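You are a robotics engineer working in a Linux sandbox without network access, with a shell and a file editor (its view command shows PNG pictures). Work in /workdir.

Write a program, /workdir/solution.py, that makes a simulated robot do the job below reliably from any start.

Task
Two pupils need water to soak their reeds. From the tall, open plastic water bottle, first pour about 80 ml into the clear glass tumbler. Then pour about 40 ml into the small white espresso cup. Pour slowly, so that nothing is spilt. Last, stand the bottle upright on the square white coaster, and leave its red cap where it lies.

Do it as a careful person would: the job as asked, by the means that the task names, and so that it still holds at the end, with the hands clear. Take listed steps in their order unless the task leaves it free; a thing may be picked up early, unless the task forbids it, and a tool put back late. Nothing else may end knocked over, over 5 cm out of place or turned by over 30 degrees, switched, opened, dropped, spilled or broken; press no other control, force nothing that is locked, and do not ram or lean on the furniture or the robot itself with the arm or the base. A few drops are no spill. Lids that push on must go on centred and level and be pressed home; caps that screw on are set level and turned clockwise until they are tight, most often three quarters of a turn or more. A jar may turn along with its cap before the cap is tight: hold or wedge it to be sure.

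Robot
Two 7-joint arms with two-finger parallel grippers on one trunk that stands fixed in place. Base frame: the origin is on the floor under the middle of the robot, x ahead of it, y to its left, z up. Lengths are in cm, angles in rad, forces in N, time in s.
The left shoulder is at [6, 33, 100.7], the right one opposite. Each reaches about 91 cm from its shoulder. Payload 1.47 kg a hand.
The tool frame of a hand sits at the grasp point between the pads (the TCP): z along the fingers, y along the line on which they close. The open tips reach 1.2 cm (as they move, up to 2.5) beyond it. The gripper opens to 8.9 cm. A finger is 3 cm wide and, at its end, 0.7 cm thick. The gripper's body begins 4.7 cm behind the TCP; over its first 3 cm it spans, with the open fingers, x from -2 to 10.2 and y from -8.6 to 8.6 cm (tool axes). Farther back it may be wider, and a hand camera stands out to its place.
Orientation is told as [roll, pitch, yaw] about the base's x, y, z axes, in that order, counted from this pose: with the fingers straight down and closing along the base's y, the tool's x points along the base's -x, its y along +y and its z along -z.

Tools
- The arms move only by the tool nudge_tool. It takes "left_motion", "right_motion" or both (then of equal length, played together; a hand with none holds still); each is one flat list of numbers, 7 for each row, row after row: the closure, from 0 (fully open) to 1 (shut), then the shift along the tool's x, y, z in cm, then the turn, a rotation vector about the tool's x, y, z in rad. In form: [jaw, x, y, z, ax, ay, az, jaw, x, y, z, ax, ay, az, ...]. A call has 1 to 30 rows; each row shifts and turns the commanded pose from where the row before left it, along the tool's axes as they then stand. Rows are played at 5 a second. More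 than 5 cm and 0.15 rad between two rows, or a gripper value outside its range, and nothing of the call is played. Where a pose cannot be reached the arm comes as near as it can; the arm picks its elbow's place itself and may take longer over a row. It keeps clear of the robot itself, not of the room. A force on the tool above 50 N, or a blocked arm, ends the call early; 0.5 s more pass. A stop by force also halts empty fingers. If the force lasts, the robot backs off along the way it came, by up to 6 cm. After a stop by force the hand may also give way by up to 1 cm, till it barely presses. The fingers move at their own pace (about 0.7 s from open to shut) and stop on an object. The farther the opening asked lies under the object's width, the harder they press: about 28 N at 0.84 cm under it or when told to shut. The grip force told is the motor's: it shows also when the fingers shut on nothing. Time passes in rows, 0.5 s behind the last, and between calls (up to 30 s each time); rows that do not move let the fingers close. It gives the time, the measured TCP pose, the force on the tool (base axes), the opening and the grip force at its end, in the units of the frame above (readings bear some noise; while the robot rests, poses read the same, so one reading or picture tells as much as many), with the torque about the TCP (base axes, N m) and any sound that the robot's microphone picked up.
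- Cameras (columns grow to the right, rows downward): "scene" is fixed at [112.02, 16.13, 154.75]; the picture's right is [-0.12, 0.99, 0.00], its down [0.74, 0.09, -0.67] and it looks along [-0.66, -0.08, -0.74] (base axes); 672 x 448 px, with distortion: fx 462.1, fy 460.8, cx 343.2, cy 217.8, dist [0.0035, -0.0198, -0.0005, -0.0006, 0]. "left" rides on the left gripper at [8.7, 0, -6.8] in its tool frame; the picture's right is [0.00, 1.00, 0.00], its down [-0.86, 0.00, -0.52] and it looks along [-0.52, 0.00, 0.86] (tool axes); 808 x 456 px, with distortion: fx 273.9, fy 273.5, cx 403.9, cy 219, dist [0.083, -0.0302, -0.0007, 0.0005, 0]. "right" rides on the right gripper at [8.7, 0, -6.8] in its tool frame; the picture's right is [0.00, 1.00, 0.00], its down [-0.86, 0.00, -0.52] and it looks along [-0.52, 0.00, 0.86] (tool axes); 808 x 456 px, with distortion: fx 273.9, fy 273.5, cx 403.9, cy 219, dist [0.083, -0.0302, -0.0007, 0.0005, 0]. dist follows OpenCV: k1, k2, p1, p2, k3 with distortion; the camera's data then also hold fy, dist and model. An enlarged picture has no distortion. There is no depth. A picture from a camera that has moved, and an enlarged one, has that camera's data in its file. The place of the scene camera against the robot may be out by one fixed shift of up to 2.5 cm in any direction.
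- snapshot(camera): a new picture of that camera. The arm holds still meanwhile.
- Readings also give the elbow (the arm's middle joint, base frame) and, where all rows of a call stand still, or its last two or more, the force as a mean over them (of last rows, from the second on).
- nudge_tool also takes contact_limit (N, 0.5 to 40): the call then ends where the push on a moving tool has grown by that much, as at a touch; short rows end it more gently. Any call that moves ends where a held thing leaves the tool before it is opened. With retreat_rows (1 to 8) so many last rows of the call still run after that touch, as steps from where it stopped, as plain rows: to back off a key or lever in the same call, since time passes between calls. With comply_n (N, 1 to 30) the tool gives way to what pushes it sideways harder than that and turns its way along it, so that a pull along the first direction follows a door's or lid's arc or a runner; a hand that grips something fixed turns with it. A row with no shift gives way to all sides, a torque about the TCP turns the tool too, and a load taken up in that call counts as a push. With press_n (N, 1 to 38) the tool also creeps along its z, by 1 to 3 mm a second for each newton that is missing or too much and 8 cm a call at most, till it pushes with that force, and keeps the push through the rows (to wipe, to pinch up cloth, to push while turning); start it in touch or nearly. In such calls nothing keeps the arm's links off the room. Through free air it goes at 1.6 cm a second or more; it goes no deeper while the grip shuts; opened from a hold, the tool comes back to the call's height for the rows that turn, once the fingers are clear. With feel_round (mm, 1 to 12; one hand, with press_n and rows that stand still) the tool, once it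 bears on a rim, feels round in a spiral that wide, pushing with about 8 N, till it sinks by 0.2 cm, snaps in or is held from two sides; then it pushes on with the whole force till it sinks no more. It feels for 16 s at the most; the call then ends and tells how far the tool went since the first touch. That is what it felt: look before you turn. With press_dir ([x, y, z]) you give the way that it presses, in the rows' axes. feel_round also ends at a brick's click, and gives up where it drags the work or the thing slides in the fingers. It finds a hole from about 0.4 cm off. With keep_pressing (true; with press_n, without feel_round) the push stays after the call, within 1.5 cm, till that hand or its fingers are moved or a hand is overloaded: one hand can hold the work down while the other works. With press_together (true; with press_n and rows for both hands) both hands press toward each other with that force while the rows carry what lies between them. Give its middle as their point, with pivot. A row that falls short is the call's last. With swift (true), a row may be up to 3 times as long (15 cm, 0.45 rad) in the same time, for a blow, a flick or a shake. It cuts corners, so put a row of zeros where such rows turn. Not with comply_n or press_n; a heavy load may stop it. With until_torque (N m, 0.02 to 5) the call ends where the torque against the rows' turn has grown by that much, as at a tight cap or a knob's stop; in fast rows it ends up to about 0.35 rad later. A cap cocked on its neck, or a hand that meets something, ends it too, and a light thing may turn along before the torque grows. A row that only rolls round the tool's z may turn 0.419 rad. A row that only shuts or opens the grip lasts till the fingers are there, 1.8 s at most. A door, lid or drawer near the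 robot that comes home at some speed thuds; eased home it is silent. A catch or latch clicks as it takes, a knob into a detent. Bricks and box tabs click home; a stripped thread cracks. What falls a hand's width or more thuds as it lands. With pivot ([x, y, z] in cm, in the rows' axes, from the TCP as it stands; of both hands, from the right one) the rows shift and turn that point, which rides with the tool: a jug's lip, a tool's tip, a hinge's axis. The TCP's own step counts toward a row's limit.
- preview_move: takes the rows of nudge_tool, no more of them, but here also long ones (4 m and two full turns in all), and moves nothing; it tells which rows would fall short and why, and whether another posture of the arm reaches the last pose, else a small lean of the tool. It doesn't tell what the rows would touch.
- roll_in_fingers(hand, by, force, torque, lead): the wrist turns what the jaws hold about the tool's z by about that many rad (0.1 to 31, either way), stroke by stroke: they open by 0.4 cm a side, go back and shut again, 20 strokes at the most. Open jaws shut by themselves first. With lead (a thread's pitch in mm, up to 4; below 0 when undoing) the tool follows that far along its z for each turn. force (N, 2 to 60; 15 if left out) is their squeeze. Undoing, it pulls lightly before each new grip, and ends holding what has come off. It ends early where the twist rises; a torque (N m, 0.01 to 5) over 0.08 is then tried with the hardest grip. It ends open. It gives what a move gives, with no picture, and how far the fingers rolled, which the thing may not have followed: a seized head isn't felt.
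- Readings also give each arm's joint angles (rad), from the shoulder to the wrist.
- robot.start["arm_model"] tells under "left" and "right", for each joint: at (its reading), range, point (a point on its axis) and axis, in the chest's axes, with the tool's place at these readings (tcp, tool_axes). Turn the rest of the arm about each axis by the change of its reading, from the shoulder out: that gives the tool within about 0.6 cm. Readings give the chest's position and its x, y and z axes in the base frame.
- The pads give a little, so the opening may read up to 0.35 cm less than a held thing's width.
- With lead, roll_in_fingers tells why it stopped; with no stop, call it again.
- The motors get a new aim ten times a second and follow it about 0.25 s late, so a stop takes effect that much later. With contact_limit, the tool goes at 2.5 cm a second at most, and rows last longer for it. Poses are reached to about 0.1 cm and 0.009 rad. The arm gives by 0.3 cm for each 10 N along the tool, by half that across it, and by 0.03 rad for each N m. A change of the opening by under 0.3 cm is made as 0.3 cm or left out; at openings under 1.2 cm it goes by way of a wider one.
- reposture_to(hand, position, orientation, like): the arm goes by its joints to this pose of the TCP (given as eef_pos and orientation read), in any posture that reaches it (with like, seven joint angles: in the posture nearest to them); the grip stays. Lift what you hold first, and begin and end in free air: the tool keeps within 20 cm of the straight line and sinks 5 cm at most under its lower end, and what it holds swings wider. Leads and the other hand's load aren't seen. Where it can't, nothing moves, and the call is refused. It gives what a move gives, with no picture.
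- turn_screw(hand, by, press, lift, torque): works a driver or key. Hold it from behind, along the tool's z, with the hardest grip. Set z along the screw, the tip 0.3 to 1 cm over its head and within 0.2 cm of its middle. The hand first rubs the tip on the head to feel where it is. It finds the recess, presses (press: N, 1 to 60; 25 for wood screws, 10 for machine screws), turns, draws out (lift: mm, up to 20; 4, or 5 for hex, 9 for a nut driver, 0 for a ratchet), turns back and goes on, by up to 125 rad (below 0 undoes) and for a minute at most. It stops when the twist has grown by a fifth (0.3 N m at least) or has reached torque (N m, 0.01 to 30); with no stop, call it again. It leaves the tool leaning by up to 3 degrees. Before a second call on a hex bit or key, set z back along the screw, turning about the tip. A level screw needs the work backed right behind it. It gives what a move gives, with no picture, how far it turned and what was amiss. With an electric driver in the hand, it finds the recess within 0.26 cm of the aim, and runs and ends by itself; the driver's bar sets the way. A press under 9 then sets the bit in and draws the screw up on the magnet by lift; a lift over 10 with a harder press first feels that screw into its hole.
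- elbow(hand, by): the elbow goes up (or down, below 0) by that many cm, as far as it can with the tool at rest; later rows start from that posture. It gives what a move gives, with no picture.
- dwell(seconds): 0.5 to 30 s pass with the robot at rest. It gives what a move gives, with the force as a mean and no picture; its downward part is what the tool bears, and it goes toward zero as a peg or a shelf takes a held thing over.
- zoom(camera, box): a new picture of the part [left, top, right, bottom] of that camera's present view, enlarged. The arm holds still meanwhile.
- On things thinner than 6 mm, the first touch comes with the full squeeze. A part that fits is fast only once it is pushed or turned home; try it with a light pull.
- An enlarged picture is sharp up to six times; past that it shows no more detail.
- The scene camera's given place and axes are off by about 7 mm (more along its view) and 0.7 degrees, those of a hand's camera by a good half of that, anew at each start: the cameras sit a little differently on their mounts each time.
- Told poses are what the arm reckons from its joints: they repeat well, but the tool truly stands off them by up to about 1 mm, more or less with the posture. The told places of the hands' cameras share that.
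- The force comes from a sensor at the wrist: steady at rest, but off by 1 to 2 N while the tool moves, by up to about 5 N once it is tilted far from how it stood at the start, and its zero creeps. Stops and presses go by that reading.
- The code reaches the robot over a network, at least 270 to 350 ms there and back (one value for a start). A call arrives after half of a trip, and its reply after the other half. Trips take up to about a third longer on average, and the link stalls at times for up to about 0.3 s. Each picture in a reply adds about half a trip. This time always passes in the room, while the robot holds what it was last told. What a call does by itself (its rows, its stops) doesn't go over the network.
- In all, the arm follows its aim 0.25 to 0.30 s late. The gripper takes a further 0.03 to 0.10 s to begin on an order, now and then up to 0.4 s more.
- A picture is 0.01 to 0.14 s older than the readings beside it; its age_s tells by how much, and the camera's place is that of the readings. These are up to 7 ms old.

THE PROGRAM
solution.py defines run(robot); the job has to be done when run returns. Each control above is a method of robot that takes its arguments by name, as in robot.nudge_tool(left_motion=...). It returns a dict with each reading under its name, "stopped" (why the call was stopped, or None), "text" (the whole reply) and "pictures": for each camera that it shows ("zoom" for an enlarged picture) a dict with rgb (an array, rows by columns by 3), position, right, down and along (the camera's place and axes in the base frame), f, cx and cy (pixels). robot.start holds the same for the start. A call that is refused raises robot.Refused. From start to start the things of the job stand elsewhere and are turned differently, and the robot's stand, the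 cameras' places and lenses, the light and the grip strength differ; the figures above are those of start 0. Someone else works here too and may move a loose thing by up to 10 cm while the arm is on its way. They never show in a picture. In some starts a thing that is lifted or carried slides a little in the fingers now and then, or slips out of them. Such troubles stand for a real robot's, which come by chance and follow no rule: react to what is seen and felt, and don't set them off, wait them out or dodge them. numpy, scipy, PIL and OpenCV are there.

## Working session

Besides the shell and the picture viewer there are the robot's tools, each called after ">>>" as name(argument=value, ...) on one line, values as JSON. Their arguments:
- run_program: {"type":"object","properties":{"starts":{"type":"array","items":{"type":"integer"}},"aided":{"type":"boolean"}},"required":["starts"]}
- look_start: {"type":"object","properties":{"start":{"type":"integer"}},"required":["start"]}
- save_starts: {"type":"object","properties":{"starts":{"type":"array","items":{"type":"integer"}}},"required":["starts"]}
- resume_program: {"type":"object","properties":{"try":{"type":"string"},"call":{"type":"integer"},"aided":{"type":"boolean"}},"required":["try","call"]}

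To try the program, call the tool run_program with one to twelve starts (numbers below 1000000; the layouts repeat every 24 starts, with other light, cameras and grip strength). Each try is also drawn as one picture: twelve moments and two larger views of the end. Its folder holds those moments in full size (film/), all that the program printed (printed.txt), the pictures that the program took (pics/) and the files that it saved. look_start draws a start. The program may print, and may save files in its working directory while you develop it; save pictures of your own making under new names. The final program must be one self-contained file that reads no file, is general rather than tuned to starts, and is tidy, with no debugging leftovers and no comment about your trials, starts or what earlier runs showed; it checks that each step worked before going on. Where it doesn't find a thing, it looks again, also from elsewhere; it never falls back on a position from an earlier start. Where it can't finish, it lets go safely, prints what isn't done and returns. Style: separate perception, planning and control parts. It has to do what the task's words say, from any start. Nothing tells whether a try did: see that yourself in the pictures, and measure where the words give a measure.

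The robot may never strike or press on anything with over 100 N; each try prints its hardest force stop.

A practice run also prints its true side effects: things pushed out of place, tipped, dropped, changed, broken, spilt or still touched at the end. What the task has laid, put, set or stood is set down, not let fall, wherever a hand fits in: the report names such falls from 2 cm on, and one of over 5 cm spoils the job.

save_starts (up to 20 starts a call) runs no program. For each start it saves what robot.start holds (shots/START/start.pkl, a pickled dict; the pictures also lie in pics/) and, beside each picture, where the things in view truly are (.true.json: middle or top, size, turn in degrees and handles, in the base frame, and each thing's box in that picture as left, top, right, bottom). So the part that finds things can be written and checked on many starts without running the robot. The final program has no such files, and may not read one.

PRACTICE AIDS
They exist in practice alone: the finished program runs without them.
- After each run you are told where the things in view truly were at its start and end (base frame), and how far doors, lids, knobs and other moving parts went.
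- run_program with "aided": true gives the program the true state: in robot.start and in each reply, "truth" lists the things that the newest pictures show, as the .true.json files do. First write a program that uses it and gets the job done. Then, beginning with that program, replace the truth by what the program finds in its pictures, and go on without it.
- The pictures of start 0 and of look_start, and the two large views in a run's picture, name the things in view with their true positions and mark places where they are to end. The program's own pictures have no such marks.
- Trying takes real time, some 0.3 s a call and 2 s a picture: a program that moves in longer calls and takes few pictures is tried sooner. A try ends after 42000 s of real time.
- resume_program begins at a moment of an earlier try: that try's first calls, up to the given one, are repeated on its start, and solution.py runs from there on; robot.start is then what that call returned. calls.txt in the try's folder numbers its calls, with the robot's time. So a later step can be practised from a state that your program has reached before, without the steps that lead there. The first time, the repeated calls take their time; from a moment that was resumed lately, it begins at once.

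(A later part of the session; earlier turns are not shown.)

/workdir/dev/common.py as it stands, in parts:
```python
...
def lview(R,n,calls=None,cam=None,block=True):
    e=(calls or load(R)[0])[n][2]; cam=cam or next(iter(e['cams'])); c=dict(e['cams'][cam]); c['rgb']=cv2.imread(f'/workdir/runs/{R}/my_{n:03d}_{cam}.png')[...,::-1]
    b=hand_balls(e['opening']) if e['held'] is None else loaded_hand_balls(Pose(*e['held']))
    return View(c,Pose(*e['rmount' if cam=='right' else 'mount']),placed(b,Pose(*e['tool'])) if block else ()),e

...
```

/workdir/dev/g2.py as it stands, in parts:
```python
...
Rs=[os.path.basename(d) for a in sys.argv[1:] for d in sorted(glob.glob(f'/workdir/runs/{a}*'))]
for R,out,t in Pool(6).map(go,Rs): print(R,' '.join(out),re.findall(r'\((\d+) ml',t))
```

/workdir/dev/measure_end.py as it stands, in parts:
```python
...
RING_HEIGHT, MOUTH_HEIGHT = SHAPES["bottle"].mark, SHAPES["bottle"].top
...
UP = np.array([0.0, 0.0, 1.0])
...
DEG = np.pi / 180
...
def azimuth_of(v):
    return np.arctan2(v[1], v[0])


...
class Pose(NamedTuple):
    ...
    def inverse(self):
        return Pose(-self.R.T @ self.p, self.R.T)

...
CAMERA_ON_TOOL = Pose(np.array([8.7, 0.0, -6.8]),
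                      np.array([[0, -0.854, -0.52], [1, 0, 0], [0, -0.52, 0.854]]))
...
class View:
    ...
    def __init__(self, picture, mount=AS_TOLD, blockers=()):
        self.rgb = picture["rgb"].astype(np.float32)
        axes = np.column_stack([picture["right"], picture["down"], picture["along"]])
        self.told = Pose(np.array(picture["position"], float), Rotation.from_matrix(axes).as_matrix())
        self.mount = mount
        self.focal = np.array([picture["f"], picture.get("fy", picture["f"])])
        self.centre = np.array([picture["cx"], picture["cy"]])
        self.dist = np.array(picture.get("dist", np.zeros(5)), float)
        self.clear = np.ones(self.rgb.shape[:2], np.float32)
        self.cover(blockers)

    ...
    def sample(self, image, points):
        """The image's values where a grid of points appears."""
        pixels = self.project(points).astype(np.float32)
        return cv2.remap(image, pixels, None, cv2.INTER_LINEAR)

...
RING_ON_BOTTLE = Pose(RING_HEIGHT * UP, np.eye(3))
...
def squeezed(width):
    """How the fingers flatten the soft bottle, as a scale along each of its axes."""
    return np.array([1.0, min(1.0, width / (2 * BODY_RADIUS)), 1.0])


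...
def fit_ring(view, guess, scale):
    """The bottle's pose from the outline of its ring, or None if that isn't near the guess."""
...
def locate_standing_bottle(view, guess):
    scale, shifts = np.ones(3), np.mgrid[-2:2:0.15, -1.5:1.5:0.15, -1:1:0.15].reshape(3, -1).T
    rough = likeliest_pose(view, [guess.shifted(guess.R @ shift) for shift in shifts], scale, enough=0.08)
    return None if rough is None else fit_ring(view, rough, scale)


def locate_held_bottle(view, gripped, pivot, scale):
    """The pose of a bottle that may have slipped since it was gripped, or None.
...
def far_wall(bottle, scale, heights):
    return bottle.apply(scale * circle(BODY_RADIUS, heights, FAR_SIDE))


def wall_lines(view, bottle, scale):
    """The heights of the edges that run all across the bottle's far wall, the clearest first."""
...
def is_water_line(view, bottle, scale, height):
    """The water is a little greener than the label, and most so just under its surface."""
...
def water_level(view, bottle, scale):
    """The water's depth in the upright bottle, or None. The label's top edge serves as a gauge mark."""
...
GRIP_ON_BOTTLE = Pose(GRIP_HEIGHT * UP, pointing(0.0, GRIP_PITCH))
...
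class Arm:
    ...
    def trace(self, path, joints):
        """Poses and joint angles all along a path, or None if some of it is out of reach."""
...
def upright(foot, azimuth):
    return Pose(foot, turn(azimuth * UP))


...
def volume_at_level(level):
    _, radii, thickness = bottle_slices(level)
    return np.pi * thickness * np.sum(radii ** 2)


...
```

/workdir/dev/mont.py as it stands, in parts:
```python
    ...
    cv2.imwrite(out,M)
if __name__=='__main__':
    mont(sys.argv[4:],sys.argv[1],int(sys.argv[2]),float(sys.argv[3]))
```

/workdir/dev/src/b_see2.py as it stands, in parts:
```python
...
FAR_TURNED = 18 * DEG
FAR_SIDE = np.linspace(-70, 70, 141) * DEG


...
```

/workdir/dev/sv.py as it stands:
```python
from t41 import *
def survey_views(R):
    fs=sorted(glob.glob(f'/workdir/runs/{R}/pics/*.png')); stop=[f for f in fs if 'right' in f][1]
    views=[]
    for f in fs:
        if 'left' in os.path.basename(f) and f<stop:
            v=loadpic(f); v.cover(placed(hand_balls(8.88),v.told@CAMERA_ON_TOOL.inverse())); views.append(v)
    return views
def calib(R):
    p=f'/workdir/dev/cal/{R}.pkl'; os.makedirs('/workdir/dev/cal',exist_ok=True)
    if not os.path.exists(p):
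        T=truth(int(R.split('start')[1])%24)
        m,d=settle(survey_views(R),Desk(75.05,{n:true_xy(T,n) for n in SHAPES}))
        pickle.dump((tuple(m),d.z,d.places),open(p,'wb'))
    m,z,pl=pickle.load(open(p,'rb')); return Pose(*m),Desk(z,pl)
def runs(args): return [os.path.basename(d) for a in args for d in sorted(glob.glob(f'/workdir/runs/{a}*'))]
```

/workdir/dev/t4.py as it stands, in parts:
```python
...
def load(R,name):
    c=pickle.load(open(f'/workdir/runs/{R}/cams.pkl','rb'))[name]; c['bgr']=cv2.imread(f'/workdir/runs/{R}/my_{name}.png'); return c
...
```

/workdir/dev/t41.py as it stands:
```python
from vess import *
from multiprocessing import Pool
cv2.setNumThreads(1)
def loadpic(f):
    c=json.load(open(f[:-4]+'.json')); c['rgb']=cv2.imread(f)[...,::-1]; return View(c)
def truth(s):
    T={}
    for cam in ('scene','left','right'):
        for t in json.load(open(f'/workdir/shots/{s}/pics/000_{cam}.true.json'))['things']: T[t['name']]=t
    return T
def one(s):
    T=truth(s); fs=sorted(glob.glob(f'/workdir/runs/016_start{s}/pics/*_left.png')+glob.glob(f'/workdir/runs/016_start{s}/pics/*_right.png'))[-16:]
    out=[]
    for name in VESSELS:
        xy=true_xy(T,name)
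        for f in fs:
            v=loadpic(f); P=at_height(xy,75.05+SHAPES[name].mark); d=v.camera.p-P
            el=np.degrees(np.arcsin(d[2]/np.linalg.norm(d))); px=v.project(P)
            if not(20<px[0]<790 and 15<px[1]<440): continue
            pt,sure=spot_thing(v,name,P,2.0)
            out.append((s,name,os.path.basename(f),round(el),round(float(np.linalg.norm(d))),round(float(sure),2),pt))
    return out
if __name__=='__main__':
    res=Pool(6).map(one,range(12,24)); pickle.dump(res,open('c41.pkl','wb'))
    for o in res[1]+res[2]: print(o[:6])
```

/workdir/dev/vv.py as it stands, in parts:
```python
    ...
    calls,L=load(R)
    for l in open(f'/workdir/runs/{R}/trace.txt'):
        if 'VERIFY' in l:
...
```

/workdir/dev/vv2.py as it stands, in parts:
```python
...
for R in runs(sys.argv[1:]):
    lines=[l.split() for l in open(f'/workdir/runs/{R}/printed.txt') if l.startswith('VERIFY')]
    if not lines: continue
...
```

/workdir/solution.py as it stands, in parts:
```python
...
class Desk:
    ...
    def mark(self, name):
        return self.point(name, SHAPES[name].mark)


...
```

```bash
cd /workdir/dev; cat > g3.py <<'E'
from sv import *
def replay(R):
    """(name, zoom file, mount, bottle pose, scale) for each gauge picture"""
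    p=f'/workdir/dev/cal/{R}_g.pkl'
    if os.path.exists(p): return pickle.load(open(p,'rb'))
    mount,desk=calib(R); fs=[f for f in sorted(glob.glob(f'/workdir/dev/keep/pics/{R}/*.png')) if 'left' in f[-9:] or 'zoom' in f[-9:]]
    J=[json.load(open(f[:-4]+'.json')) for f in fs]; pos=[np.array(j['position']) for j in J]; out=[]; gripped=None
    def ld(f):
        v=loadpic(f); v.mount=mount; return v,v.told@CAMERA_ON_TOOL.inverse()
    for i,f in enumerate(fs):
        if 1<i<len(fs)-1 and all('left' in g[-9:] for g in fs[i-1:i+2]) and np.linalg.norm(pos[i]-pos[i-1])<0.8 and np.linalg.norm(pos[i+1]-pos[i]-1.5*UP)<0.3 and pos[i][2]<99:
            v,tool=ld(fs[i-1]); az=azimuth_of(tool.R[:,2]); st=upright((tool@GRIP_ON_BOTTLE.inverse()).p,az)
            seen=locate_standing_bottle(v,st)
            if seen is None: continue
            ring=(seen@RING_ON_BOTTLE).p; trim=seen.inverse()@upright(ring-RING_HEIGHT*UP,az)
            v,tool=ld(f); gripped=tool.inverse()@seen
            def nod(w):
                s=fit_ring(v,seen,squeezed(w)); return 9 if s is None else abs(s.R[:,2]@seen.R[:,0])
            w=min(np.arange(5.0,6.05,0.025),key=nod); scale=squeezed(w)
        if 'zoom' in f[-9:] and gripped is not None and np.linalg.norm(pos[i]-pos[i-1])<0.3:
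            v,tool=ld(fs[i-1]); b=locate_held_bottle(v,tool@gripped,tool.p,scale)
            if b is None: continue
            b=b@trim
            if b.R[2,2]>0.97: out.append((os.path.basename(f)[:3],f,tuple(mount),tuple(b),scale))
    pickle.dump(out,open(p,'wb')); return out
def gauges(R):
    for n,f,m,b,scale in replay(R):
        v=loadpic(f); v.mount=Pose(*m); yield n,v,Pose(*b),scale
def unwrap(v,b,scale,lo=2.0,hi=11.5,step=0.015):
    H=np.arange(hi,lo,-step)[:,None]
    return H[:,0],v.sample(v.rgb,far_wall(b,scale,H))
if __name__=='__main__':
    ims=[]
    for R in runs(sys.argv[1:]):
      for n,v,b,scale in gauges(R):
        lines=wall_lines(v,b,scale); l=water_level(v,b,scale); print(R,n,np.array(lines),[bool(is_water_line(v,b,scale,h)) for h in lines],l and round(l,2),l and round(volume_at_level(l),1),b.R[2,:2]/DEG,scale[1])
        H,w=unwrap(v,b,scale); im=np.ascontiguousarray(np.clip(w*1.4,0,255).astype(np.uint8)[...,::-1]); im=cv2.copyMakeBorder(im,0,0,0,20,0)
        for h in lines:
            y=int(np.argmin(abs(H-h))); cv2.line(im,(135,y),(160,y),(0,0,255) if is_water_line(v,b,scale,h) else (0,255,255),1)
        cv2.putText(im,n,(3,14),0,0.5,(0,255,255),1); ims.append(im)
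    cv2.imwrite('m1.png',np.hstack(ims))
E
time python g3.py 023_start963749
```

```text
023_start963749 055 [10.5   2.54  8.68] [False, False, True] 8.85 253.5 [-0.13 -0.11] 0.9221311475409851
023_start963749 059 [10.48  8.66  2.5   2.72] [False, True, False, False] 8.86 253.8 [0.07 0.39] 0.9221311475409851
023_start963749 079 [ 6.22 10.5   1.86  2.1   5.88] [True, False, False, False, True] 6.08 172.6 [-0.18  0.1 ] 0.9221311475409851
023_start963749 082 [ 6.18 10.48  1.8   2.04  5.86] [True, False, False, False, True] 6.1 173.2 [0.05 0.04] 0.9221311475409851
023_start963749 106 [ 5.   10.5   1.52  4.78] [True, False, False, True] 5.0 140.9 [-0.22  0.28] 0.9221311475409851
023_start963749 109 [ 4.96 10.48  1.48  1.72] [True, False, False, False] 5.22 147.4 [0.18 0.01] 0.9221311475409851
023_start963749 113 [10.54  5.08  1.62] [False, True, False] 5.24 148.0 [-0.08 -0.2 ] 0.9221311475409851
023_start963749 131 [ 4.58 10.5   1.4   1.66  4.38] [True, False, False, False, True] 4.6 129.5 [-0.12  0.27] 0.9221311475409851
023_start963749 134 [ 4.54 10.48  1.34] [True, False, False] 4.8 135.2 [ 0.08 -0.02] 0.9221311475409851
023_start963749 137 [ 4.64 10.52  1.48  1.7 ] [True, False, False, False] 4.84 136.2 [-0.02 -0.01] 0.9221311475409851
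real	0m21.878s
user	0m21.761s
sys	0m0.292s
```

View /workdir/dev/m1.png

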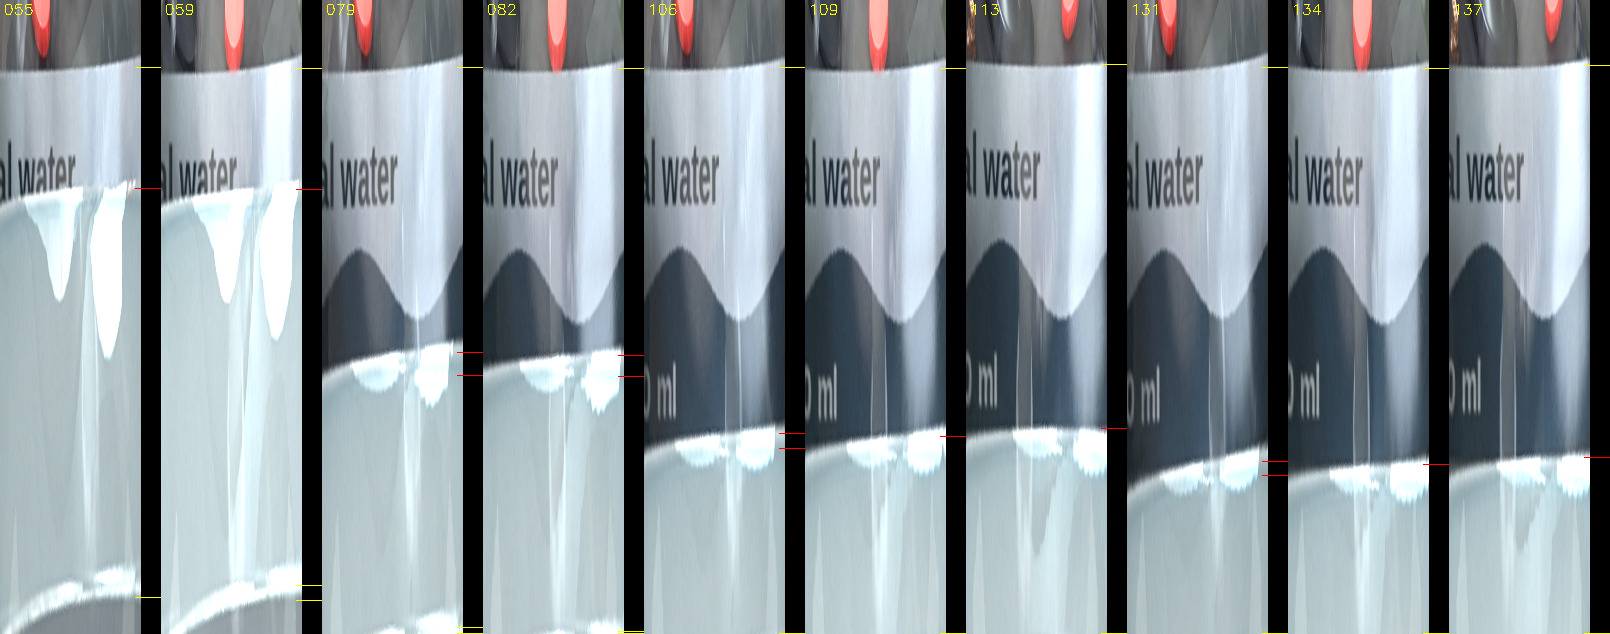

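```bash
cd /workdir/dev; cat logwrap.py; ls src; ls ../runs/*/log.pkl | wc -l; grep -l "'gauge'" *.py; cat t50.py | head -30
```

```text
# ---------------- development logging ----------------
import pickle, time, traceback
np.set_printoptions(precision=2, suppress=True, linewidth=200)
LOG=[]; TRUE={}; LINES=[]; T0=time.time(); JOB=[None]; NOW=[0,0]
def say(*a): LINES.append('#%d t=%.1f r=%d '%(NOW[1],NOW[0],time.time()-T0)+' '.join(str(x) for x in a))
def txy(name):
    t=TRUE.get({'bottle':'water bottle','cup':'espresso cup'}.get(name,name))
    if t is None: return np.zeros(2)
    p=np.array(t['centre'][:2]); return p-1.2*heading(t['yaw']*DEG)[:2] if name=='cup' else p
class Proxy:
    def __init__(s,r):
        s.r=r; s.Refused=r.Refused; s.start=r.start; s.note('start',{},r.start)
    def note(s,name,k,r):
        NOW[0]=r.get('time_s',NOW[0]); j=JOB[0]
        for t in r.get('truth',[]):
            o=TRUE.get(t['name'])
            if o and 'centre' in t and np.linalg.norm(np.subtract(o['centre'],t['centre']))>0.35 and (t['name']!='water bottle' or j.held is None): say('MOVED',t['name'],o['centre'],t['centre'],'hand',j.hand.pose.p)
            TRUE[t['name']]=t
        e={a:b for a,b in r.items() if a not in('pictures','truth')}
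        e['cams']={}
        for c,p in r.get('pictures',{}).items():
            e['cams'][c]={a:b for a,b in p.items() if a!='rgb'}; cv2.imwrite('my_%03d_%s.png'%(NOW[1],c),p['rgb'][...,::-1])
        if j: e.update(tool=tuple(j.hand.pose),held=j.held and tuple(j.held),mount=tuple(j.hand.mount),rmount=tuple(j.helper.mount),opening=float(j.hand.reading('opening')),where=[f.name for f in traceback.extract_stack() if hasattr(Job,f.name)])
        e['true']=dict(TRUE); LOG.append((name,k,e))
        if r.get('stopped'): say('STOPPED',r['stopped'])
        if 'sound' in r.get('text',''): say('SOUND',[l for l in r['text'].splitlines() if 'sound' in l])
    def __getattr__(s,name):
        def f(**k):
            NOW[1]+=1; r=getattr(s.r,name)(**k); s.note(name,k,r); return r
        return f
def after(owner,name,g):
    f=globals()[name] if owner is None else getattr(owner,name)
    def w(*a,**k):
        r=f(*a,**k); g(r,*a,**k); return r
    if owner is None: globals()[name]=w
    else: setattr(owner,name,w)
def share_in_view(view, name, point):
    return view.sample(view.clear, point + circle(SHAPES[name].radius, 0, all_round(36)[None])).mean()
def relhold(j):
    r=GRIP_ON_BOTTLE@j.held; return r.apply(GRIP_HEIGHT*UP)-GRIP_HEIGHT*UP,turn_vector(r.R)/DEG
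after(Job,'survey',lambda r,j:say('survey z %.2f'%j.desk.z,{n:p-txy(n) for n,p in j.desk.places.items()},'mount',j.hand.mount.p,turn_vector(j.hand.mount.R)/DEG,j.helper.mount.p,'clutter',len(j.desk.clutter),j.desk.clutter[:,3].max(initial=0),'q',j.hand.joints))
after(None,'spot_thing',lambda r,v,n,m,reach:JOB[0].desk is not None and say('   spot',n,reach,'%.2f'%r[1],r[0][:2]-txy(n)))
after(None,'locate_standing_bottle',lambda r,v,g:(r is None or JOB[0].held is None) and say('  ring',r and ((r@RING_ON_BOTTLE).p-at_height(txy('bottle'),94.6),r.R[2,:2]/DEG)))
after(Job,'see_hold',lambda r,j:say('  hold' if r else '  hold NONE',*relhold(j),j.hand.reading('opening'),j.hand.reading('gripper_force'),'err',(j.hand.pose@j.held).apply(10.65*UP)-TRUE.get('water bottle',{'centre':0})['centre'],'q',j.hand.joints))
after(None,'wall_lines',lambda r,*a:say('  lines',np.array(r)))
after(None,'water_level',lambda r,*a:say('  level',r and (round(r,2),round(volume_at_level(r),1))))
after(None,'choose_side',lambda r,arm,q,d,f,_:say('side %.0f swing %.0f'%(r/DEG,(r-azimuth_of(f-arm.shoulder))/DEG)))
after(None,'choose_stance',lambda r,*a:say('stance az %.0f spin %.0f'%(r.azimuth/DEG,r.spin/DEG),np.array(r.lifts)))
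after(None,'confirm_thing',lambda r,v,n,p:say('   confirm',n,'share %.2f'%share_in_view(v,n,p),None if r is None else r[:2]-txy(n)))
after(None,'plan_tilts',lambda r,v,a:(say('PLAN V %.1f want %.1f'%(v,a),len(r),'max %.2f'%(r.max()/DEG)),LOG.append(('plan',{},dict(v=v,a=a,tilts=r,n=NOW[1])))))
after(Job,'gauge',lambda r,*a:(say('GAUGE',r),LOG.append(('gauge',{},dict(v=r)))))
after(Hand,'upward_force',lambda r,h:say('force',r,h.pose.p))
after(Job,'__init__',lambda r,j,robot:JOB.__setitem__(0,j))
after(None,'squeezed_width',lambda r,v,b,o:say('width',r,o))
after(Hand,'lift_elbow',lambda r,h:say('elbow',h.joints,h.reading('elbow'),h.reply['text'][-150:].replace('\n',' ')))
real_run=run
def run(robot):
    try: real_run(Proxy(robot))
    except Exception: say(traceback.format_exc()); print(traceback.format_exc()[-600:])
    finally:
        open('trace.txt','w').write('\n'.join(LINES)+'\n'); pickle.dump(LOG,open('log.pkl','wb'))
        print('real',round(time.time()-T0),'sim',NOW[0])
a_base.py
b_see.py
b_see2.py
c_plan.py
d_flow.py
e_hand.py
f_job.py
59
common.py
logwrap.py
pours.py
t21.py
t22.py
uw.py
from sv import *
def go(R):
    m,d=calib(R); vs=survey_views(R)
    for v in vs: v.mount=m; v.cover(placed(bottle_balls(),upright(d.point('bottle'),0.0)))
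    t=time.time(); p=darkest_patch(vs[1:],d); t=time.time()-t
    v=vs[-1]; im=v.rgb.astype(np.uint8)[...,::-1].copy()
    for q in v.project(p+circle(8,0,all_round(60))): cv2.circle(im,tuple(np.int32(q)),1,(0,255,255),-1)
    return R,p,t,im[20:400,180:640]
Rs={int(R.split('start')[1])%24:R for R in runs(['016','018','020'])}
out=Pool(6).map(go,[Rs[k] for k in sorted(Rs)])
for o in out: print(o[:3])
mont([o[3] for o in out],'m1.png',5,0.85,[o[0] for o in out])
```

```bash
cd /workdir/dev; cat > g4.py <<'E'
from g3 import *
Pool(2).map(replay,runs(['023_']))
E
time python g4.py
```

```text
real	0m20.880s
user	0m37.970s
sys	0m1.852s
```

```bash
cd /workdir/dev; cat > g5.py <<'E'
# gathers every saved gauge picture with the state that the program had
from g3 import *
import re
def logged(R):
    calls,L=load(R); widths=[(int(l.split()[0][1:]),float(l.split()[4])) for l in open(f'/workdir/runs/{R}/trace.txt') if len(l.split())>4 and l.split()[3]=='width']
    for n,(name,k,e) in enumerate(calls):
        if name=='zoom' and e.get('held') and e.get('where',[''])[-1]=='gauge' and os.path.exists(f'/workdir/runs/{R}/my_{n:03d}_zoom.png'):
            w=[x for m,x in widths if m<=n]; w=w[-1] if w else e['opening']
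            yield R,f'{n:03d}',('log',n),tuple(Pose(*e['tool'])@Pose(*e['held'])),squeezed(w)
def getview(it):
    R,n,src,b,scale=it
    if src[0]=='log': v=lview(R,src[1],block=False)[0]
    else: v=loadpic(src[1]); v.mount=Pose(*src[2])
    return v,Pose(*b),scale
def ev(it):
    v,b,scale=getview(it); lines=wall_lines(v,b,scale)
    return it,lines,[bool(is_water_line(v,b,scale,h)) for h in lines]
if __name__=='__main__':
    items=[]
    for p in sorted(glob.glob('/workdir/runs/*/log.pkl')):
        R=p.split('/')[-2]
        try: items+=list(logged(R))
        except Exception as x: print(R,x)
    for R in runs(['023_']): items+=[(R,n,('pic',f,m),b,s) for n,f,m,b,s in replay(R)]
    print(len(items),len({i[0] for i in items}),flush=True)
    res=Pool(2).map(ev,items); pickle.dump(res,open('keep/gauges.pkl','wb'))
    for it,lines,w in res:
        if sum(w)>1: print(it[0],it[1],[round(float(h),2) for h,x in zip(lines,w) if x])
E
time python g5.py
```

```text
002_start0 [Errno 2] No such file or directory: '/workdir/runs/002_start0/trace.txt'
003_start0 [Errno 2] No such file or directory: '/workdir/runs/003_start0/trace.txt'
004_start0 [Errno 2] No such file or directory: '/workdir/runs/004_start0/trace.txt'
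519 66
015_start24 098 [3.42, 3.66]
015_start31 128 [4.44, 4.16]
015_start31 146 [4.36, 4.08]
019_start19422 046 [7.8, 8.14]
019_start54 162 [6.4, 6.58]
023_start479559 101 [8.54, 8.76]
023_start479559 104 [8.6, 8.82]
023_start532834 060 [7.58, 7.24]
023_start838843 079 [5.36, 5.18]
023_start900535 078 [5.36, 5.02]
023_start900535 081 [5.26, 4.96]
023_start900535 100 [4.12, 3.86]
023_start900535 103 [4.0, 3.72]
023_start900535 124 [3.8, 3.54]
023_start900535 127 [3.98, 3.76]
023_start963749 079 [6.22, 5.88]
023_start963749 082 [6.18, 5.86]
023_start963749 106 [5.0, 4.78]
023_start963749 131 [4.58, 4.38]
real	4m23.327s
user	8m10.197s
sys	0m29.321s
```

```bash
cd /workdir/dev; cat > g6.py <<'E'
from g5 import *
def tile(it,lines,w,mid,span=1.3):
    v,b,scale=getview(it); H,im=unwrap(v,b,scale,mid-span,mid+span,span/110)
    im=cv2.resize(im.astype(np.uint8)[:220,:,::-1],(250,220)); im=cv2.copyMakeBorder(im,0,4,0,20,0)
    for k,(h,x) in enumerate(zip(lines,w)):
        if abs(h-mid)<span:
            y=int(np.argmin(abs(H-h))); c=(0,0,255) if x else (0,255,255); cv2.line(im,(245,y),(270,y),c,1); cv2.line(im,(120,y),(130,y),c,1); cv2.putText(im,str(k),(255,y-2),0,0.35,(255,255,255),1)
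    cv2.putText(im,f'{it[0][:3]} {it[0][9:]} {it[1]}',(3,14),0,0.5,(0,255,0),1); return im
def sheet(ims,f,cols=6):
    ims=ims+[np.zeros_like(ims[0])]*(-len(ims)%cols); cv2.imwrite(f,np.vstack([np.hstack(ims[i:i+cols]) for i in range(0,len(ims),cols)]))
if __name__=='__main__':
    res=pickle.load(open('keep/gauges.pkl','rb'))
    sheet([tile(it,l,w,np.mean([h for h,x in zip(l,w) if x])) for it,l,w in res if sum(w)>1],'m1.png',5)
E
python g6.py
```

```text
(no output)
```

View /workdir/dev/m1.png

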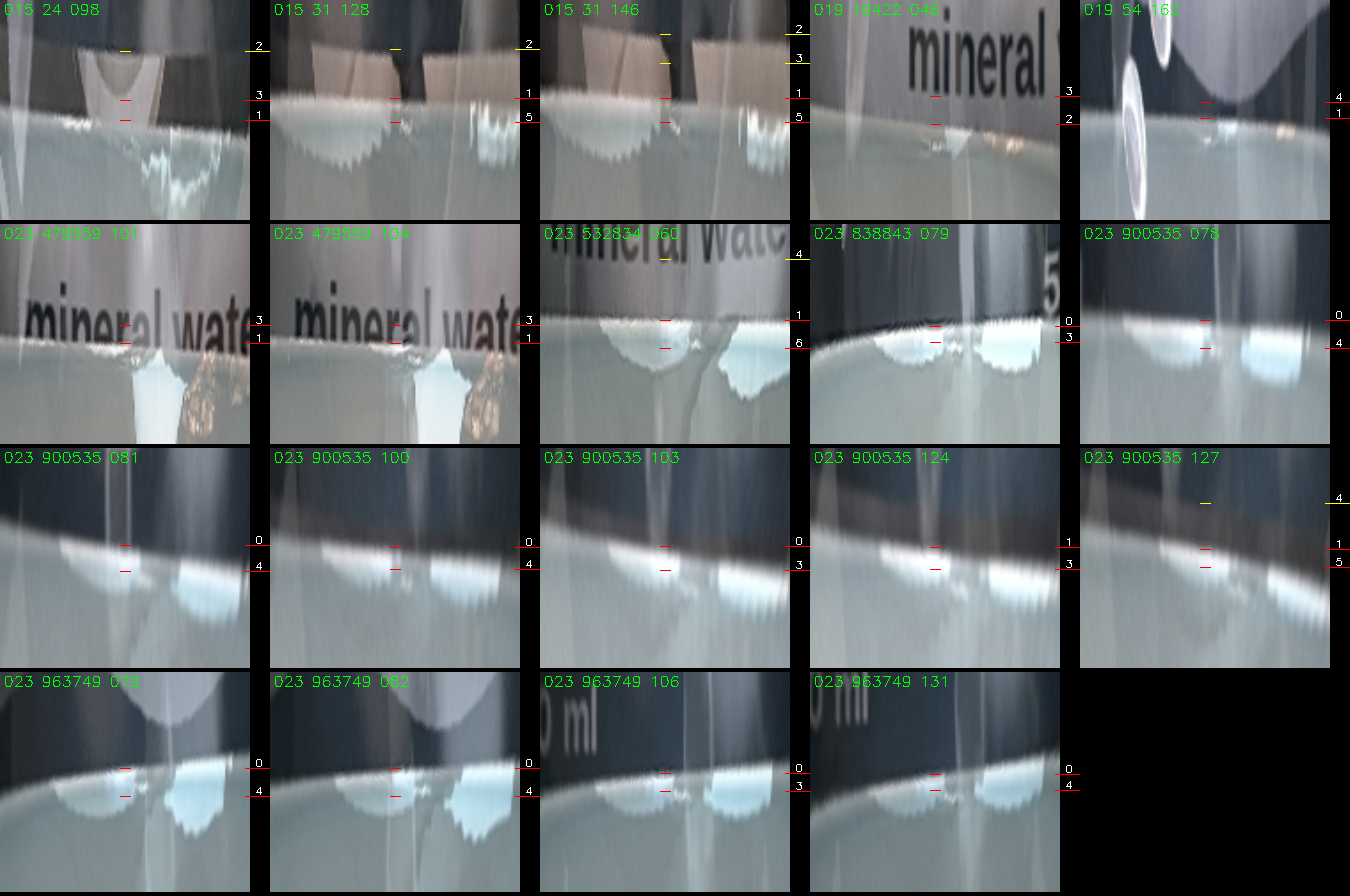

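```bash
cd /workdir/dev; cp -r src src_v3; grep -n "def water_level" -A16 src/*.py | head -3; cat > g7.py <<'E'
from g6 import *
res=pickle.load(open('keep/gauges.pkl','rb'))
def pick(l,w):
    c=[h for h,x in zip(l,w) if x]
    return next((h for h in c if h<min(c)+0.5),None)
lv=[pick(l,w) for it,l,w in res]
print('none',sum(x is None for x in lv),'of',len(lv),'top',np.sort([x for x in lv if x])[-12:],'low',np.sort([x for x in lv if x])[:6])
sus=[(it,l,w,h) for (it,l,w),h in zip(res,lv) if h and any(abs(g-h)<0.75 for g in l[:l.index(h)])]
non=[(it,l,w) for (it,l,w),h in zip(res,lv) if h is None]
for it,l,w in non: print(it[0],it[1],np.array(l),Pose(*it[3]).R[2,:2]/DEG)
print(len(sus)); sheet([tile(*s) for s in sus],'m1.png',6)
E
python g7.py
```

```text
src/b_see2.py:113:def water_level(view, bottle, scale):
src/b_see2.py-114-    """The water's depth in the upright bottle, or None. The label's top edge serves as a gauge mark."""
src/b_see2.py-115-    lines = wall_lines(view, bottle, scale)
none 11 of 519 top [9.76 9.78 9.8  9.8  9.82 9.86 9.86 9.88 9.88 9.92 9.92 9.94] low [2.86 2.88 2.88 2.9  2.9  3.  ]
009_start5 115 [10.38] [ 4.47 -0.15]
009_start5 118 [10.38  4.02] [-0.16  0.02]
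009_start5 120 [10.36  3.96] [-0.11  0.01]
009_start5 123 [10.34  3.96] [0.01 0.14]
009_start5 126 [10.4   4.04] [ 0.04 -0.24]
012_start26 179 [10.44 10.86] [-0.16  0.35]
012_start26 182 [ 3.6  10.34] [0.39 0.25]
012_start26 185 [4.52] [0.2 0.3]
012_start26 188 [4.5] [0.06 0.1 ]
019_start19422 182 [10.46  3.62  4.5   8.96  8.42  0.88] [ 0.05 -0.1 ]
021_start38 123 [10.42  4.98] [0.1  0.09]
28
```

View /workdir/dev/m1.png

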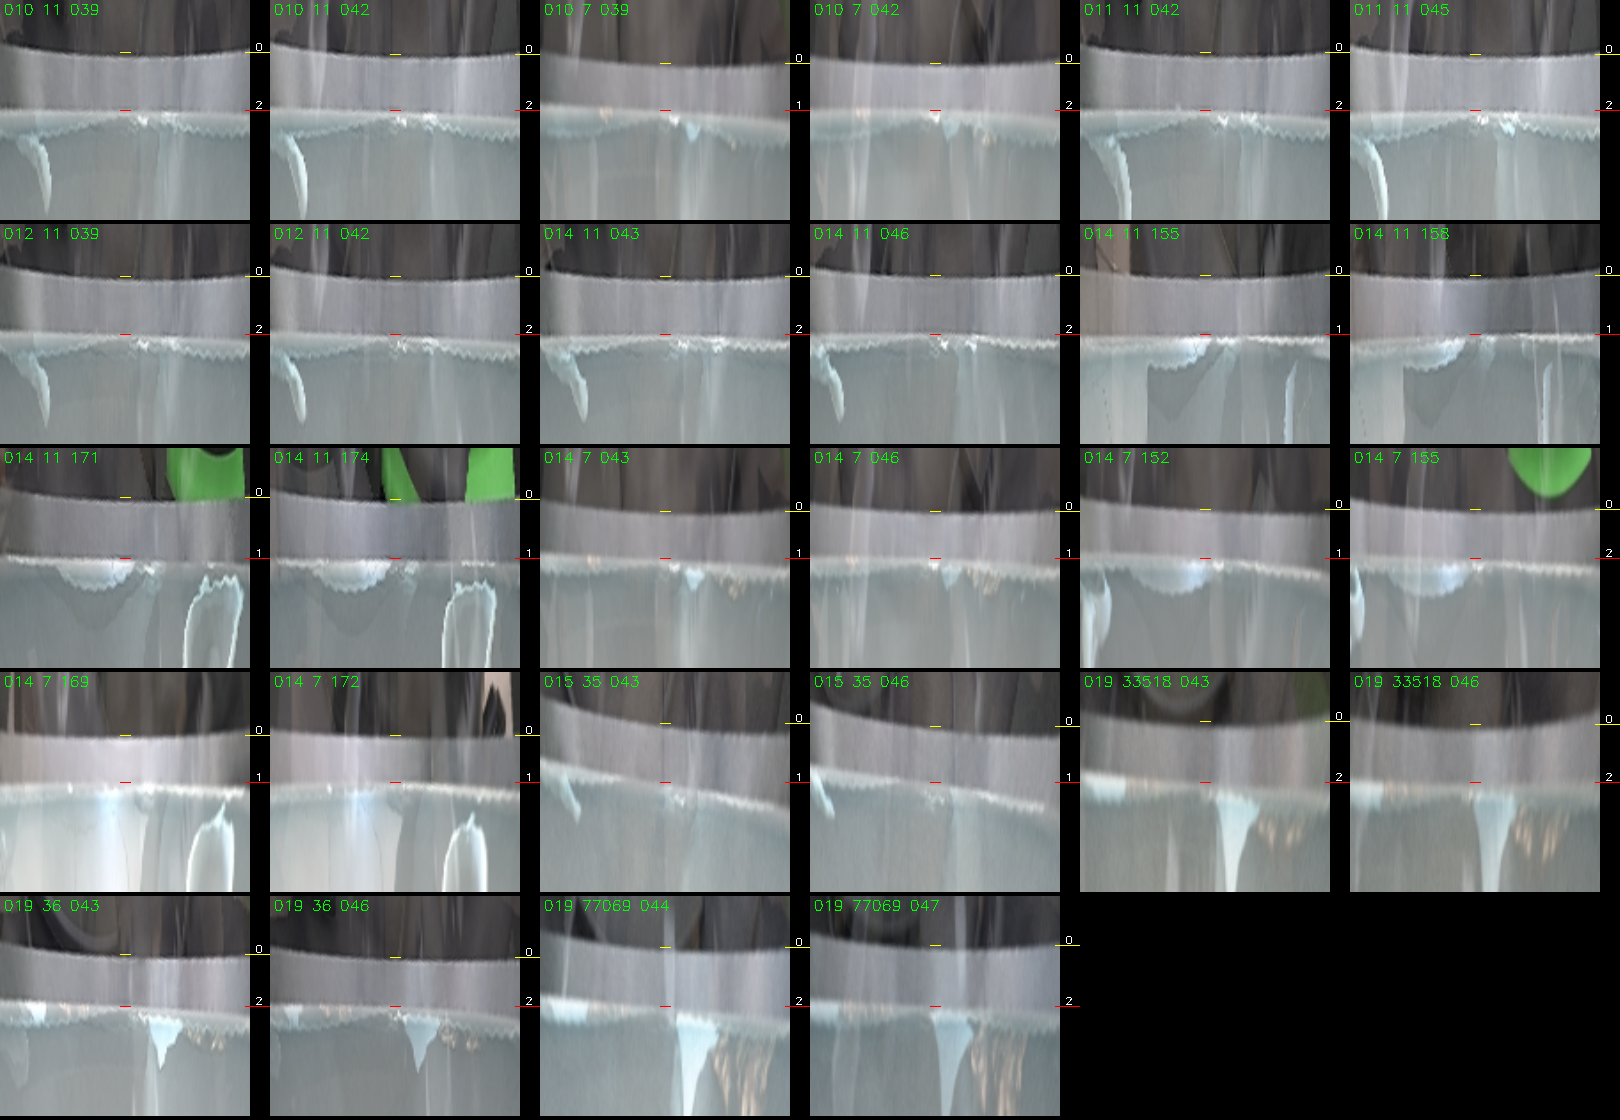

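```bash
cd /workdir/dev; python - <<'E'
p='src/b_see2.py'; s=open(p).read()
old='''    """The water's depth in the upright bottle, or None. The label's top edge serves as a gauge mark."""
    lines = wall_lines(view, bottle, scale)
    level = min((height for height in lines if is_water_line(view, bottle, scale, height)), default=None)
    if level is None or bottle.R[2, 2] < np.cos(2 * DEG):
        return None
'''
new='''    """The water's depth in the upright bottle, or None. The label's top edge serves as a gauge mark."""
    lines = wall_lines(view, bottle, scale)
    watery = [height for height in lines if is_water_line(view, bottle, scale, height)]
    if not watery or bottle.R[2, 2] < np.cos(2 * DEG):
        return None
    level = next(height for height in watery if height < min(watery) + GLARE_DEPTH)
'''
assert old in s; s=s.replace(old,new)
old='FAR_SIDE = np.linspace(-70, 70, 141) * DEG\n'
assert old in s; s=s.replace(old,old+'GLARE_DEPTH = 0.45      # glare on the water draws fainter lines up to this far under its edge\n')
open(p,'w').write(s)
E
cat build.sh; ./build.sh; diff ../solution.py final_v3.py; cat > g8.py <<'E'
from g6 import *
def one(it):
    v,b,scale=getview(it); l=water_level(v,b,scale); _,lines,w=ev(it); c=[h for h,x in zip(lines,w) if x]
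    h=next((h for h in c if h<min(c)+GLARE_DEPTH),None)
    return it[0],it[1],l and volume_at_level(l),cv2.resize(tile(it,[h] if h else lines,[1] if h else w,h or 4.5,0.9),None,fx=0.6,fy=0.45,interpolation=cv2.INTER_AREA)
if __name__=='__main__':
    Rs=runs(sys.argv[1:]); Pool(2).map(replay,Rs)
    out=Pool(2).map(one,[(R,n,('pic',f,m),b,s) for R in Rs for n,f,m,b,s in replay(R)])
    for R in Rs: print(R,' '.join(f'{o[1]}:{o[2] or 0:.1f}' for o in out if o[0]==R),re.findall(r'\((\d+) ml',open(f'/workdir/runs/{R}/printed.txt').read()))
    sheet([o[3] for o in out],'m1.png',11)
E
time python g8.py 023_
```

```text
#!/bin/bash
cd /workdir/dev; cat src/*.py "$@" > ../solution.py; python -m py_compile ../solution.py && wc -l ../solution.py; rm -rf ../__pycache__
1493 ../solution.py
437d436
< GLARE_DEPTH = 0.45      # glare on the water draws fainter lines up to this far under its edge
545,546c544,545
<     watery = [height for height in lines if is_water_line(view, bottle, scale, height)]
<     if not watery or bottle.R[2, 2] < np.cos(2 * DEG):
---
>     level = min((height for height in lines if is_water_line(view, bottle, scale, height)), default=None)
>     if level is None or bottle.R[2, 2] < np.cos(2 * DEG):
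548d546
<     level = next(height for height in watery if height < min(watery) + GLARE_DEPTH)
023_start159755 056:227.1 060:227.5 080:152.7 083:151.3 102:121.1 105:121.1 122:114.3 125:114.2 ['75', '38']
023_start197246 055:280.3 058:280.1 080:207.8 083:207.9 102:199.0 105:199.0 123:166.2 127:165.6 143:157.8 147:157.4 ['81', '41']
023_start479559 101:256.2 104:256.1 167:216.5 170:216.1 186:0.0 190:176.3 193:176.5 255:0.0 258:138.9 274:135.0 277:135.3 ['79', '42']
023_start506140 055:236.4 059:236.3 126:157.4 129:157.1 147:121.7 150:122.2 166:114.4 170:113.8 ['80', '43']
023_start532834 056:226.7 060:226.1 081:143.0 084:143.8 195:0.0 198:140.6 201:139.7 262:107.5 265:107.5 280:100.8 283:0.0 ['83', '43']
023_start604680 055:215.4 059:214.9 189:135.7 192:135.1 257:0.0 260:103.0 264:103.6 322:106.4 325:107.2 394:0.0 397:94.7 401:96.4 ['79', '41']
023_start614595 102:273.2 105:273.1 124:194.6 127:194.6 145:163.7 149:163.4 210:157.8 213:158.0 ['78', '37']
023_start704786 055:261.8 059:261.9 079:184.6 082:184.1 101:150.0 104:150.7 121:143.8 124:144.3 ['78', '41']
023_start832246 055:270.3 059:270.5 126:194.2 129:194.0 147:0.0 150:157.0 153:157.3 214:154.7 217:155.1 ['76', '39']
023_start838843 055:234.4 059:234.8 079:158.7 082:158.7 086:159.5 108:128.6 111:127.9 131:121.0 135:121.0 ['76', '38']
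023_start900535 055:229.2 059:229.4 078:162.2 081:161.3 100:125.9 103:125.1 121:119.4 124:118.6 127:119.7 ['76', '40']
023_start963749 055:253.5 059:253.8 079:182.4 082:182.4 106:147.2 109:147.4 113:148.0 131:135.2 134:135.2 137:136.2 ['80', '37']
real	2m2.103s
user	3m31.657s
sys	0m12.283s
```

View /workdir/dev/m1.png

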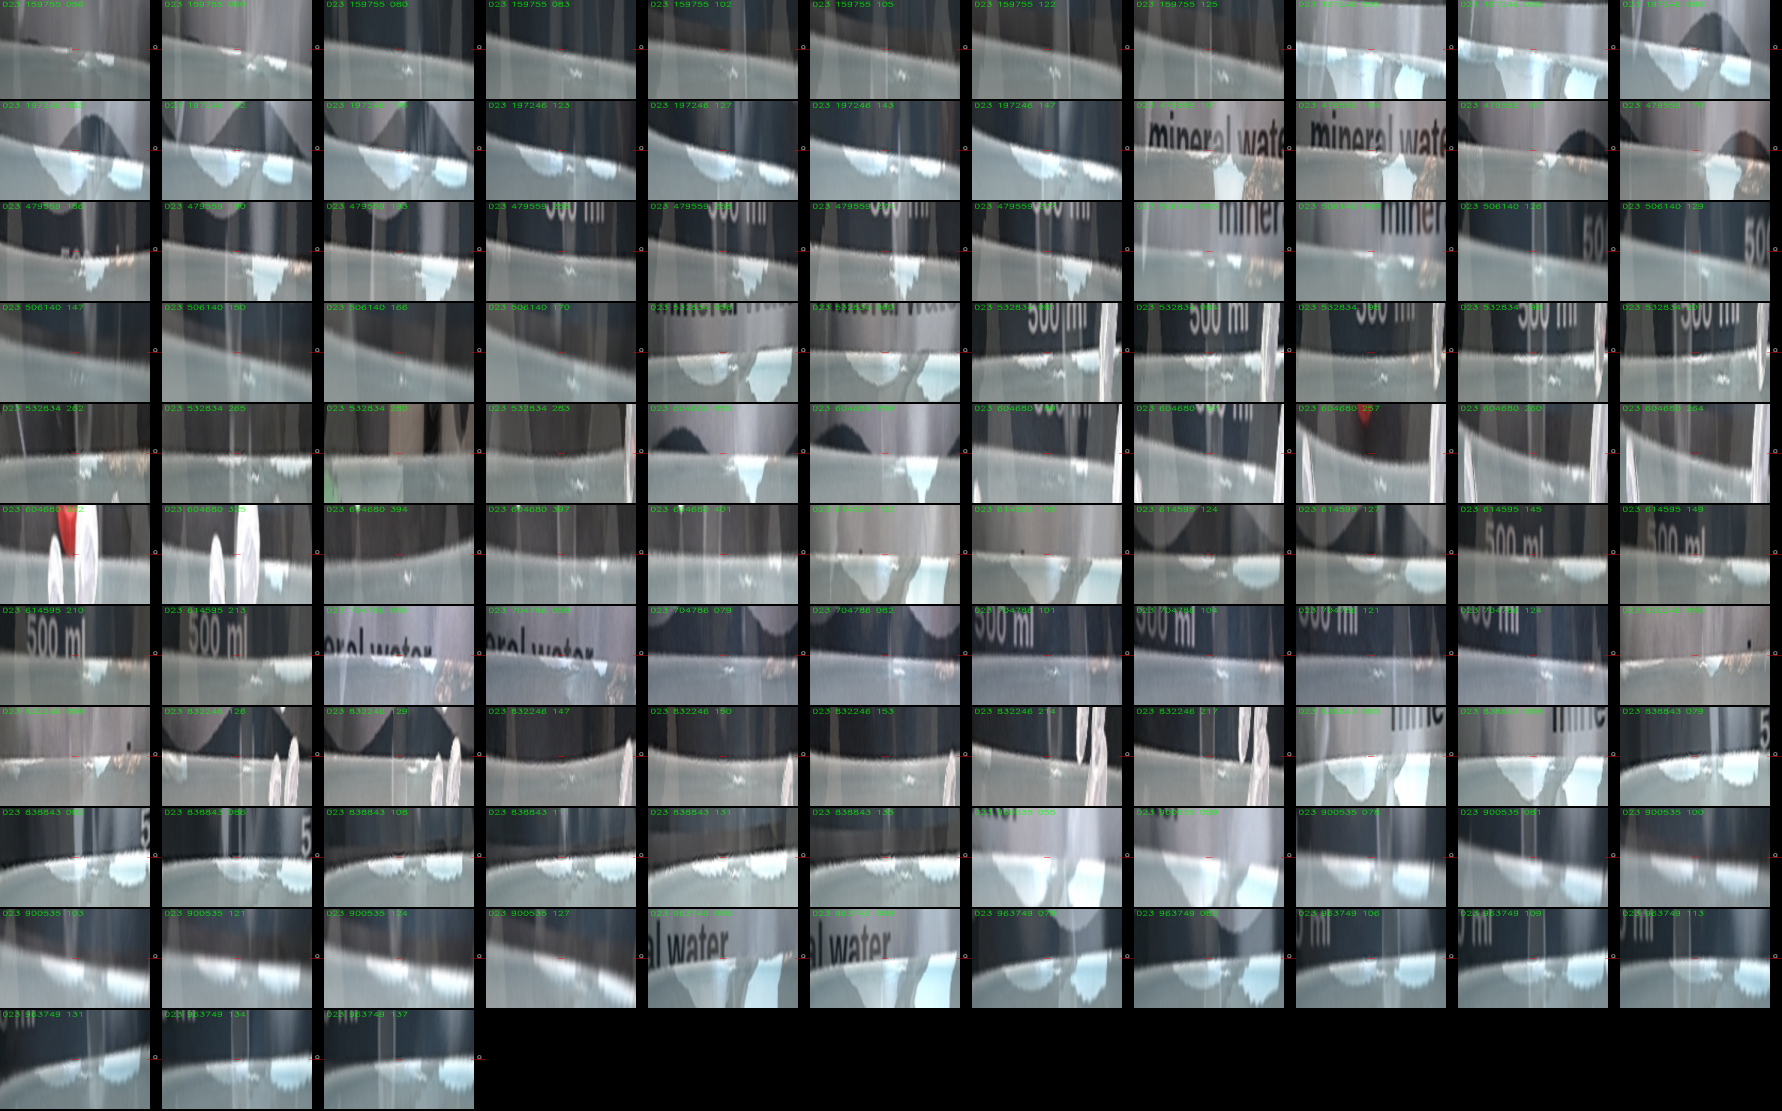

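```bash
cd /workdir; cp solution.py dev/final_v4.py; awk 'length>110' solution.py | wc -l; python - <<'E'
import glob,random,os
used={int(os.path.basename(d).split('start')[1]) for d in glob.glob('runs/*')}|{int(os.path.basename(d)) for d in glob.glob('shots/*') if os.path.basename(d).isdigit()}
random.seed(4711)
ls=list(range(24)); random.shuffle(ls); out=[]
for l in ls:
    while True:
        s=random.randrange(100,41000)*24+l
        if s not in used: break
    out.append(s)
print(out[:12]);print(out[12:])
E
```

```text
0
[981075, 163317, 361070, 435007, 27564, 218680, 203662, 156018, 9650, 13117, 384632, 195149]
[241915, 746543, 192534, 437300, 747777, 666529, 862570, 207635, 857544, 195593, 375231, 157684]
```

>>> run_program(starts=[963749,900535])

```text
start 963749: the program ran to its end; ended at 339 s after 127 calls; force stops 0; side effects: none; picture: runs/029_start963749/film.png
truly, at the start (base frame, cm): water bottle middle [66.0, -3.3, 85.6], turned -21.0 degrees; tumbler middle [72.7, 17.4, 79.9], turned 77.0 degrees; espresso cup middle [90.2, 19.4, 78.1], turned -153.0 degrees; coaster middle [50.2, -2.8, 75.1], turned 57.0 degrees; glasses case middle [59.0, 7.4, 76.8], turned 53.0 degrees; cork phone stand middle [57.3, -12.7, 81.6], turned 60.0 degrees
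truly, at the end (base frame, cm): water bottle middle [50.0, -3.0, 85.9], turned 3.0 degrees; tumbler middle [72.7, 17.4, 79.9], turned 77.0 degrees; espresso cup middle [90.2, 19.4, 78.1], turned -153.0 degrees; coaster middle [50.2, -2.8, 75.1], turned 57.0 degrees; cork phone stand middle [57.3, -12.7, 81.6], turned 60.0 degrees; glasses case middle [59.0, 7.4, 76.8], turned 53.0 degrees; computer mouse middle [70.0, -14.2, 76.8], turned 145.0 degrees
truly, parts that move: black laptop print key slides from 0 (shut) to 2 (open) mm: -0 at the start, -0 to -0 on the way, -0 at the end; black laptop backup key slides from 0 (shut) to 2 (open) mm: -0 at the start, -0 to -0 on the way, -0 at the end; black laptop power button slides from 0 (shut) to 2 (open) mm: -0 at the start, -0 to -0 on the way, -0 at the end; black laptop send key slides from 0 (shut) to 2 (open) mm: -0 at the start, -0 to -0 on the way, -0 at the end; black laptop end key slides from 0 (shut) to 2 (open) mm: -0 at the start, -0 to -0 on the way, -0 at the end; black laptop right key slides from 0 (shut) to 2 (open) mm: -0 at the start, -0 to -0 on the way, -0 at the end; black laptop delete key slides from 0 (shut) to 2 (open) mm: -0 at the start, -0 to -0 on the way, -0 at the end; gaming chair left armrest slides from 0 (shut) to 70 (open) mm: -0 at the start, -0 to -0 on the way, -0 at the end
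Done: 80 ml into the tumbler (77 ml poured).
Done: 40 ml into the cup (40 ml poured).
Done: the bottle stood on the coaster.

start 900535: the program ran to its end; ended at 359 s after 134 calls; force stops 0; side effects: none; picture: runs/029_start900535/film.png
truly, at the start (base frame, cm): water bottle middle [79.8, -1.5, 85.6], turned -27.0 degrees; tumbler middle [85.0, 9.3, 79.9], turned -34.0 degrees; espresso cup middle [87.7, 26.1, 78.1], turned -92.0 degrees; coaster middle [57.3, -2.8, 75.1], turned 57.0 degrees; cork phone stand middle [64.3, -12.7, 81.6], turned 60.0 degrees
truly, at the end (base frame, cm): water bottle middle [57.4, -3.0, 85.9], turned -37.0 degrees; tumbler middle [85.0, 9.3, 79.9], turned -34.0 degrees; espresso cup middle [87.7, 26.1, 78.1], turned -92.0 degrees; coaster middle [57.3, -2.8, 75.1], turned 57.0 degrees; cork phone stand middle [64.3, -12.7, 81.6], turned 60.0 degrees; glasses case middle [66.1, 7.4, 76.8], turned 53.0 degrees; computer mouse middle [77.1, -14.1, 76.8], turned 145.0 degrees
truly, parts that move: black laptop end key slides from 0 (shut) to 2 (open) mm: -0 at the start, -0 to -0 on the way, -0 at the end; black laptop send key slides from 0 (shut) to 2 (open) mm: -0 at the start, -0 to -0 on the way, -0 at the end; black laptop backup key slides from 0 (shut) to 2 (open) mm: -0 at the start, -0 to -0 on the way, -0 at the end; black laptop print key slides from 0 (shut) to 2 (open) mm: -0 at the start, -0 to -0 on the way, -0 at the end; black laptop right key slides from 0 (shut) to 2 (open) mm: -0 at the start, -0 to -0 on the way, -0 at the end; black laptop power button slides from 0 (shut) to 2 (open) mm: -0 at the start, -0 to -0 on the way, -0 at the end; black laptop down key slides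 from 0 (shut) to 2 (open) mm: -0 at the start, -0 to -0 on the way, -0 at the end; gaming chair left armrest slides from 0 (shut) to 70 (open) mm: -0 at the start, -0 to -0 on the way, -0 at the end
Done: 80 ml into the tumbler (81 ml poured).
Done: 40 ml into the cup (40 ml poured).
Done: the bottle stood on the coaster.
```

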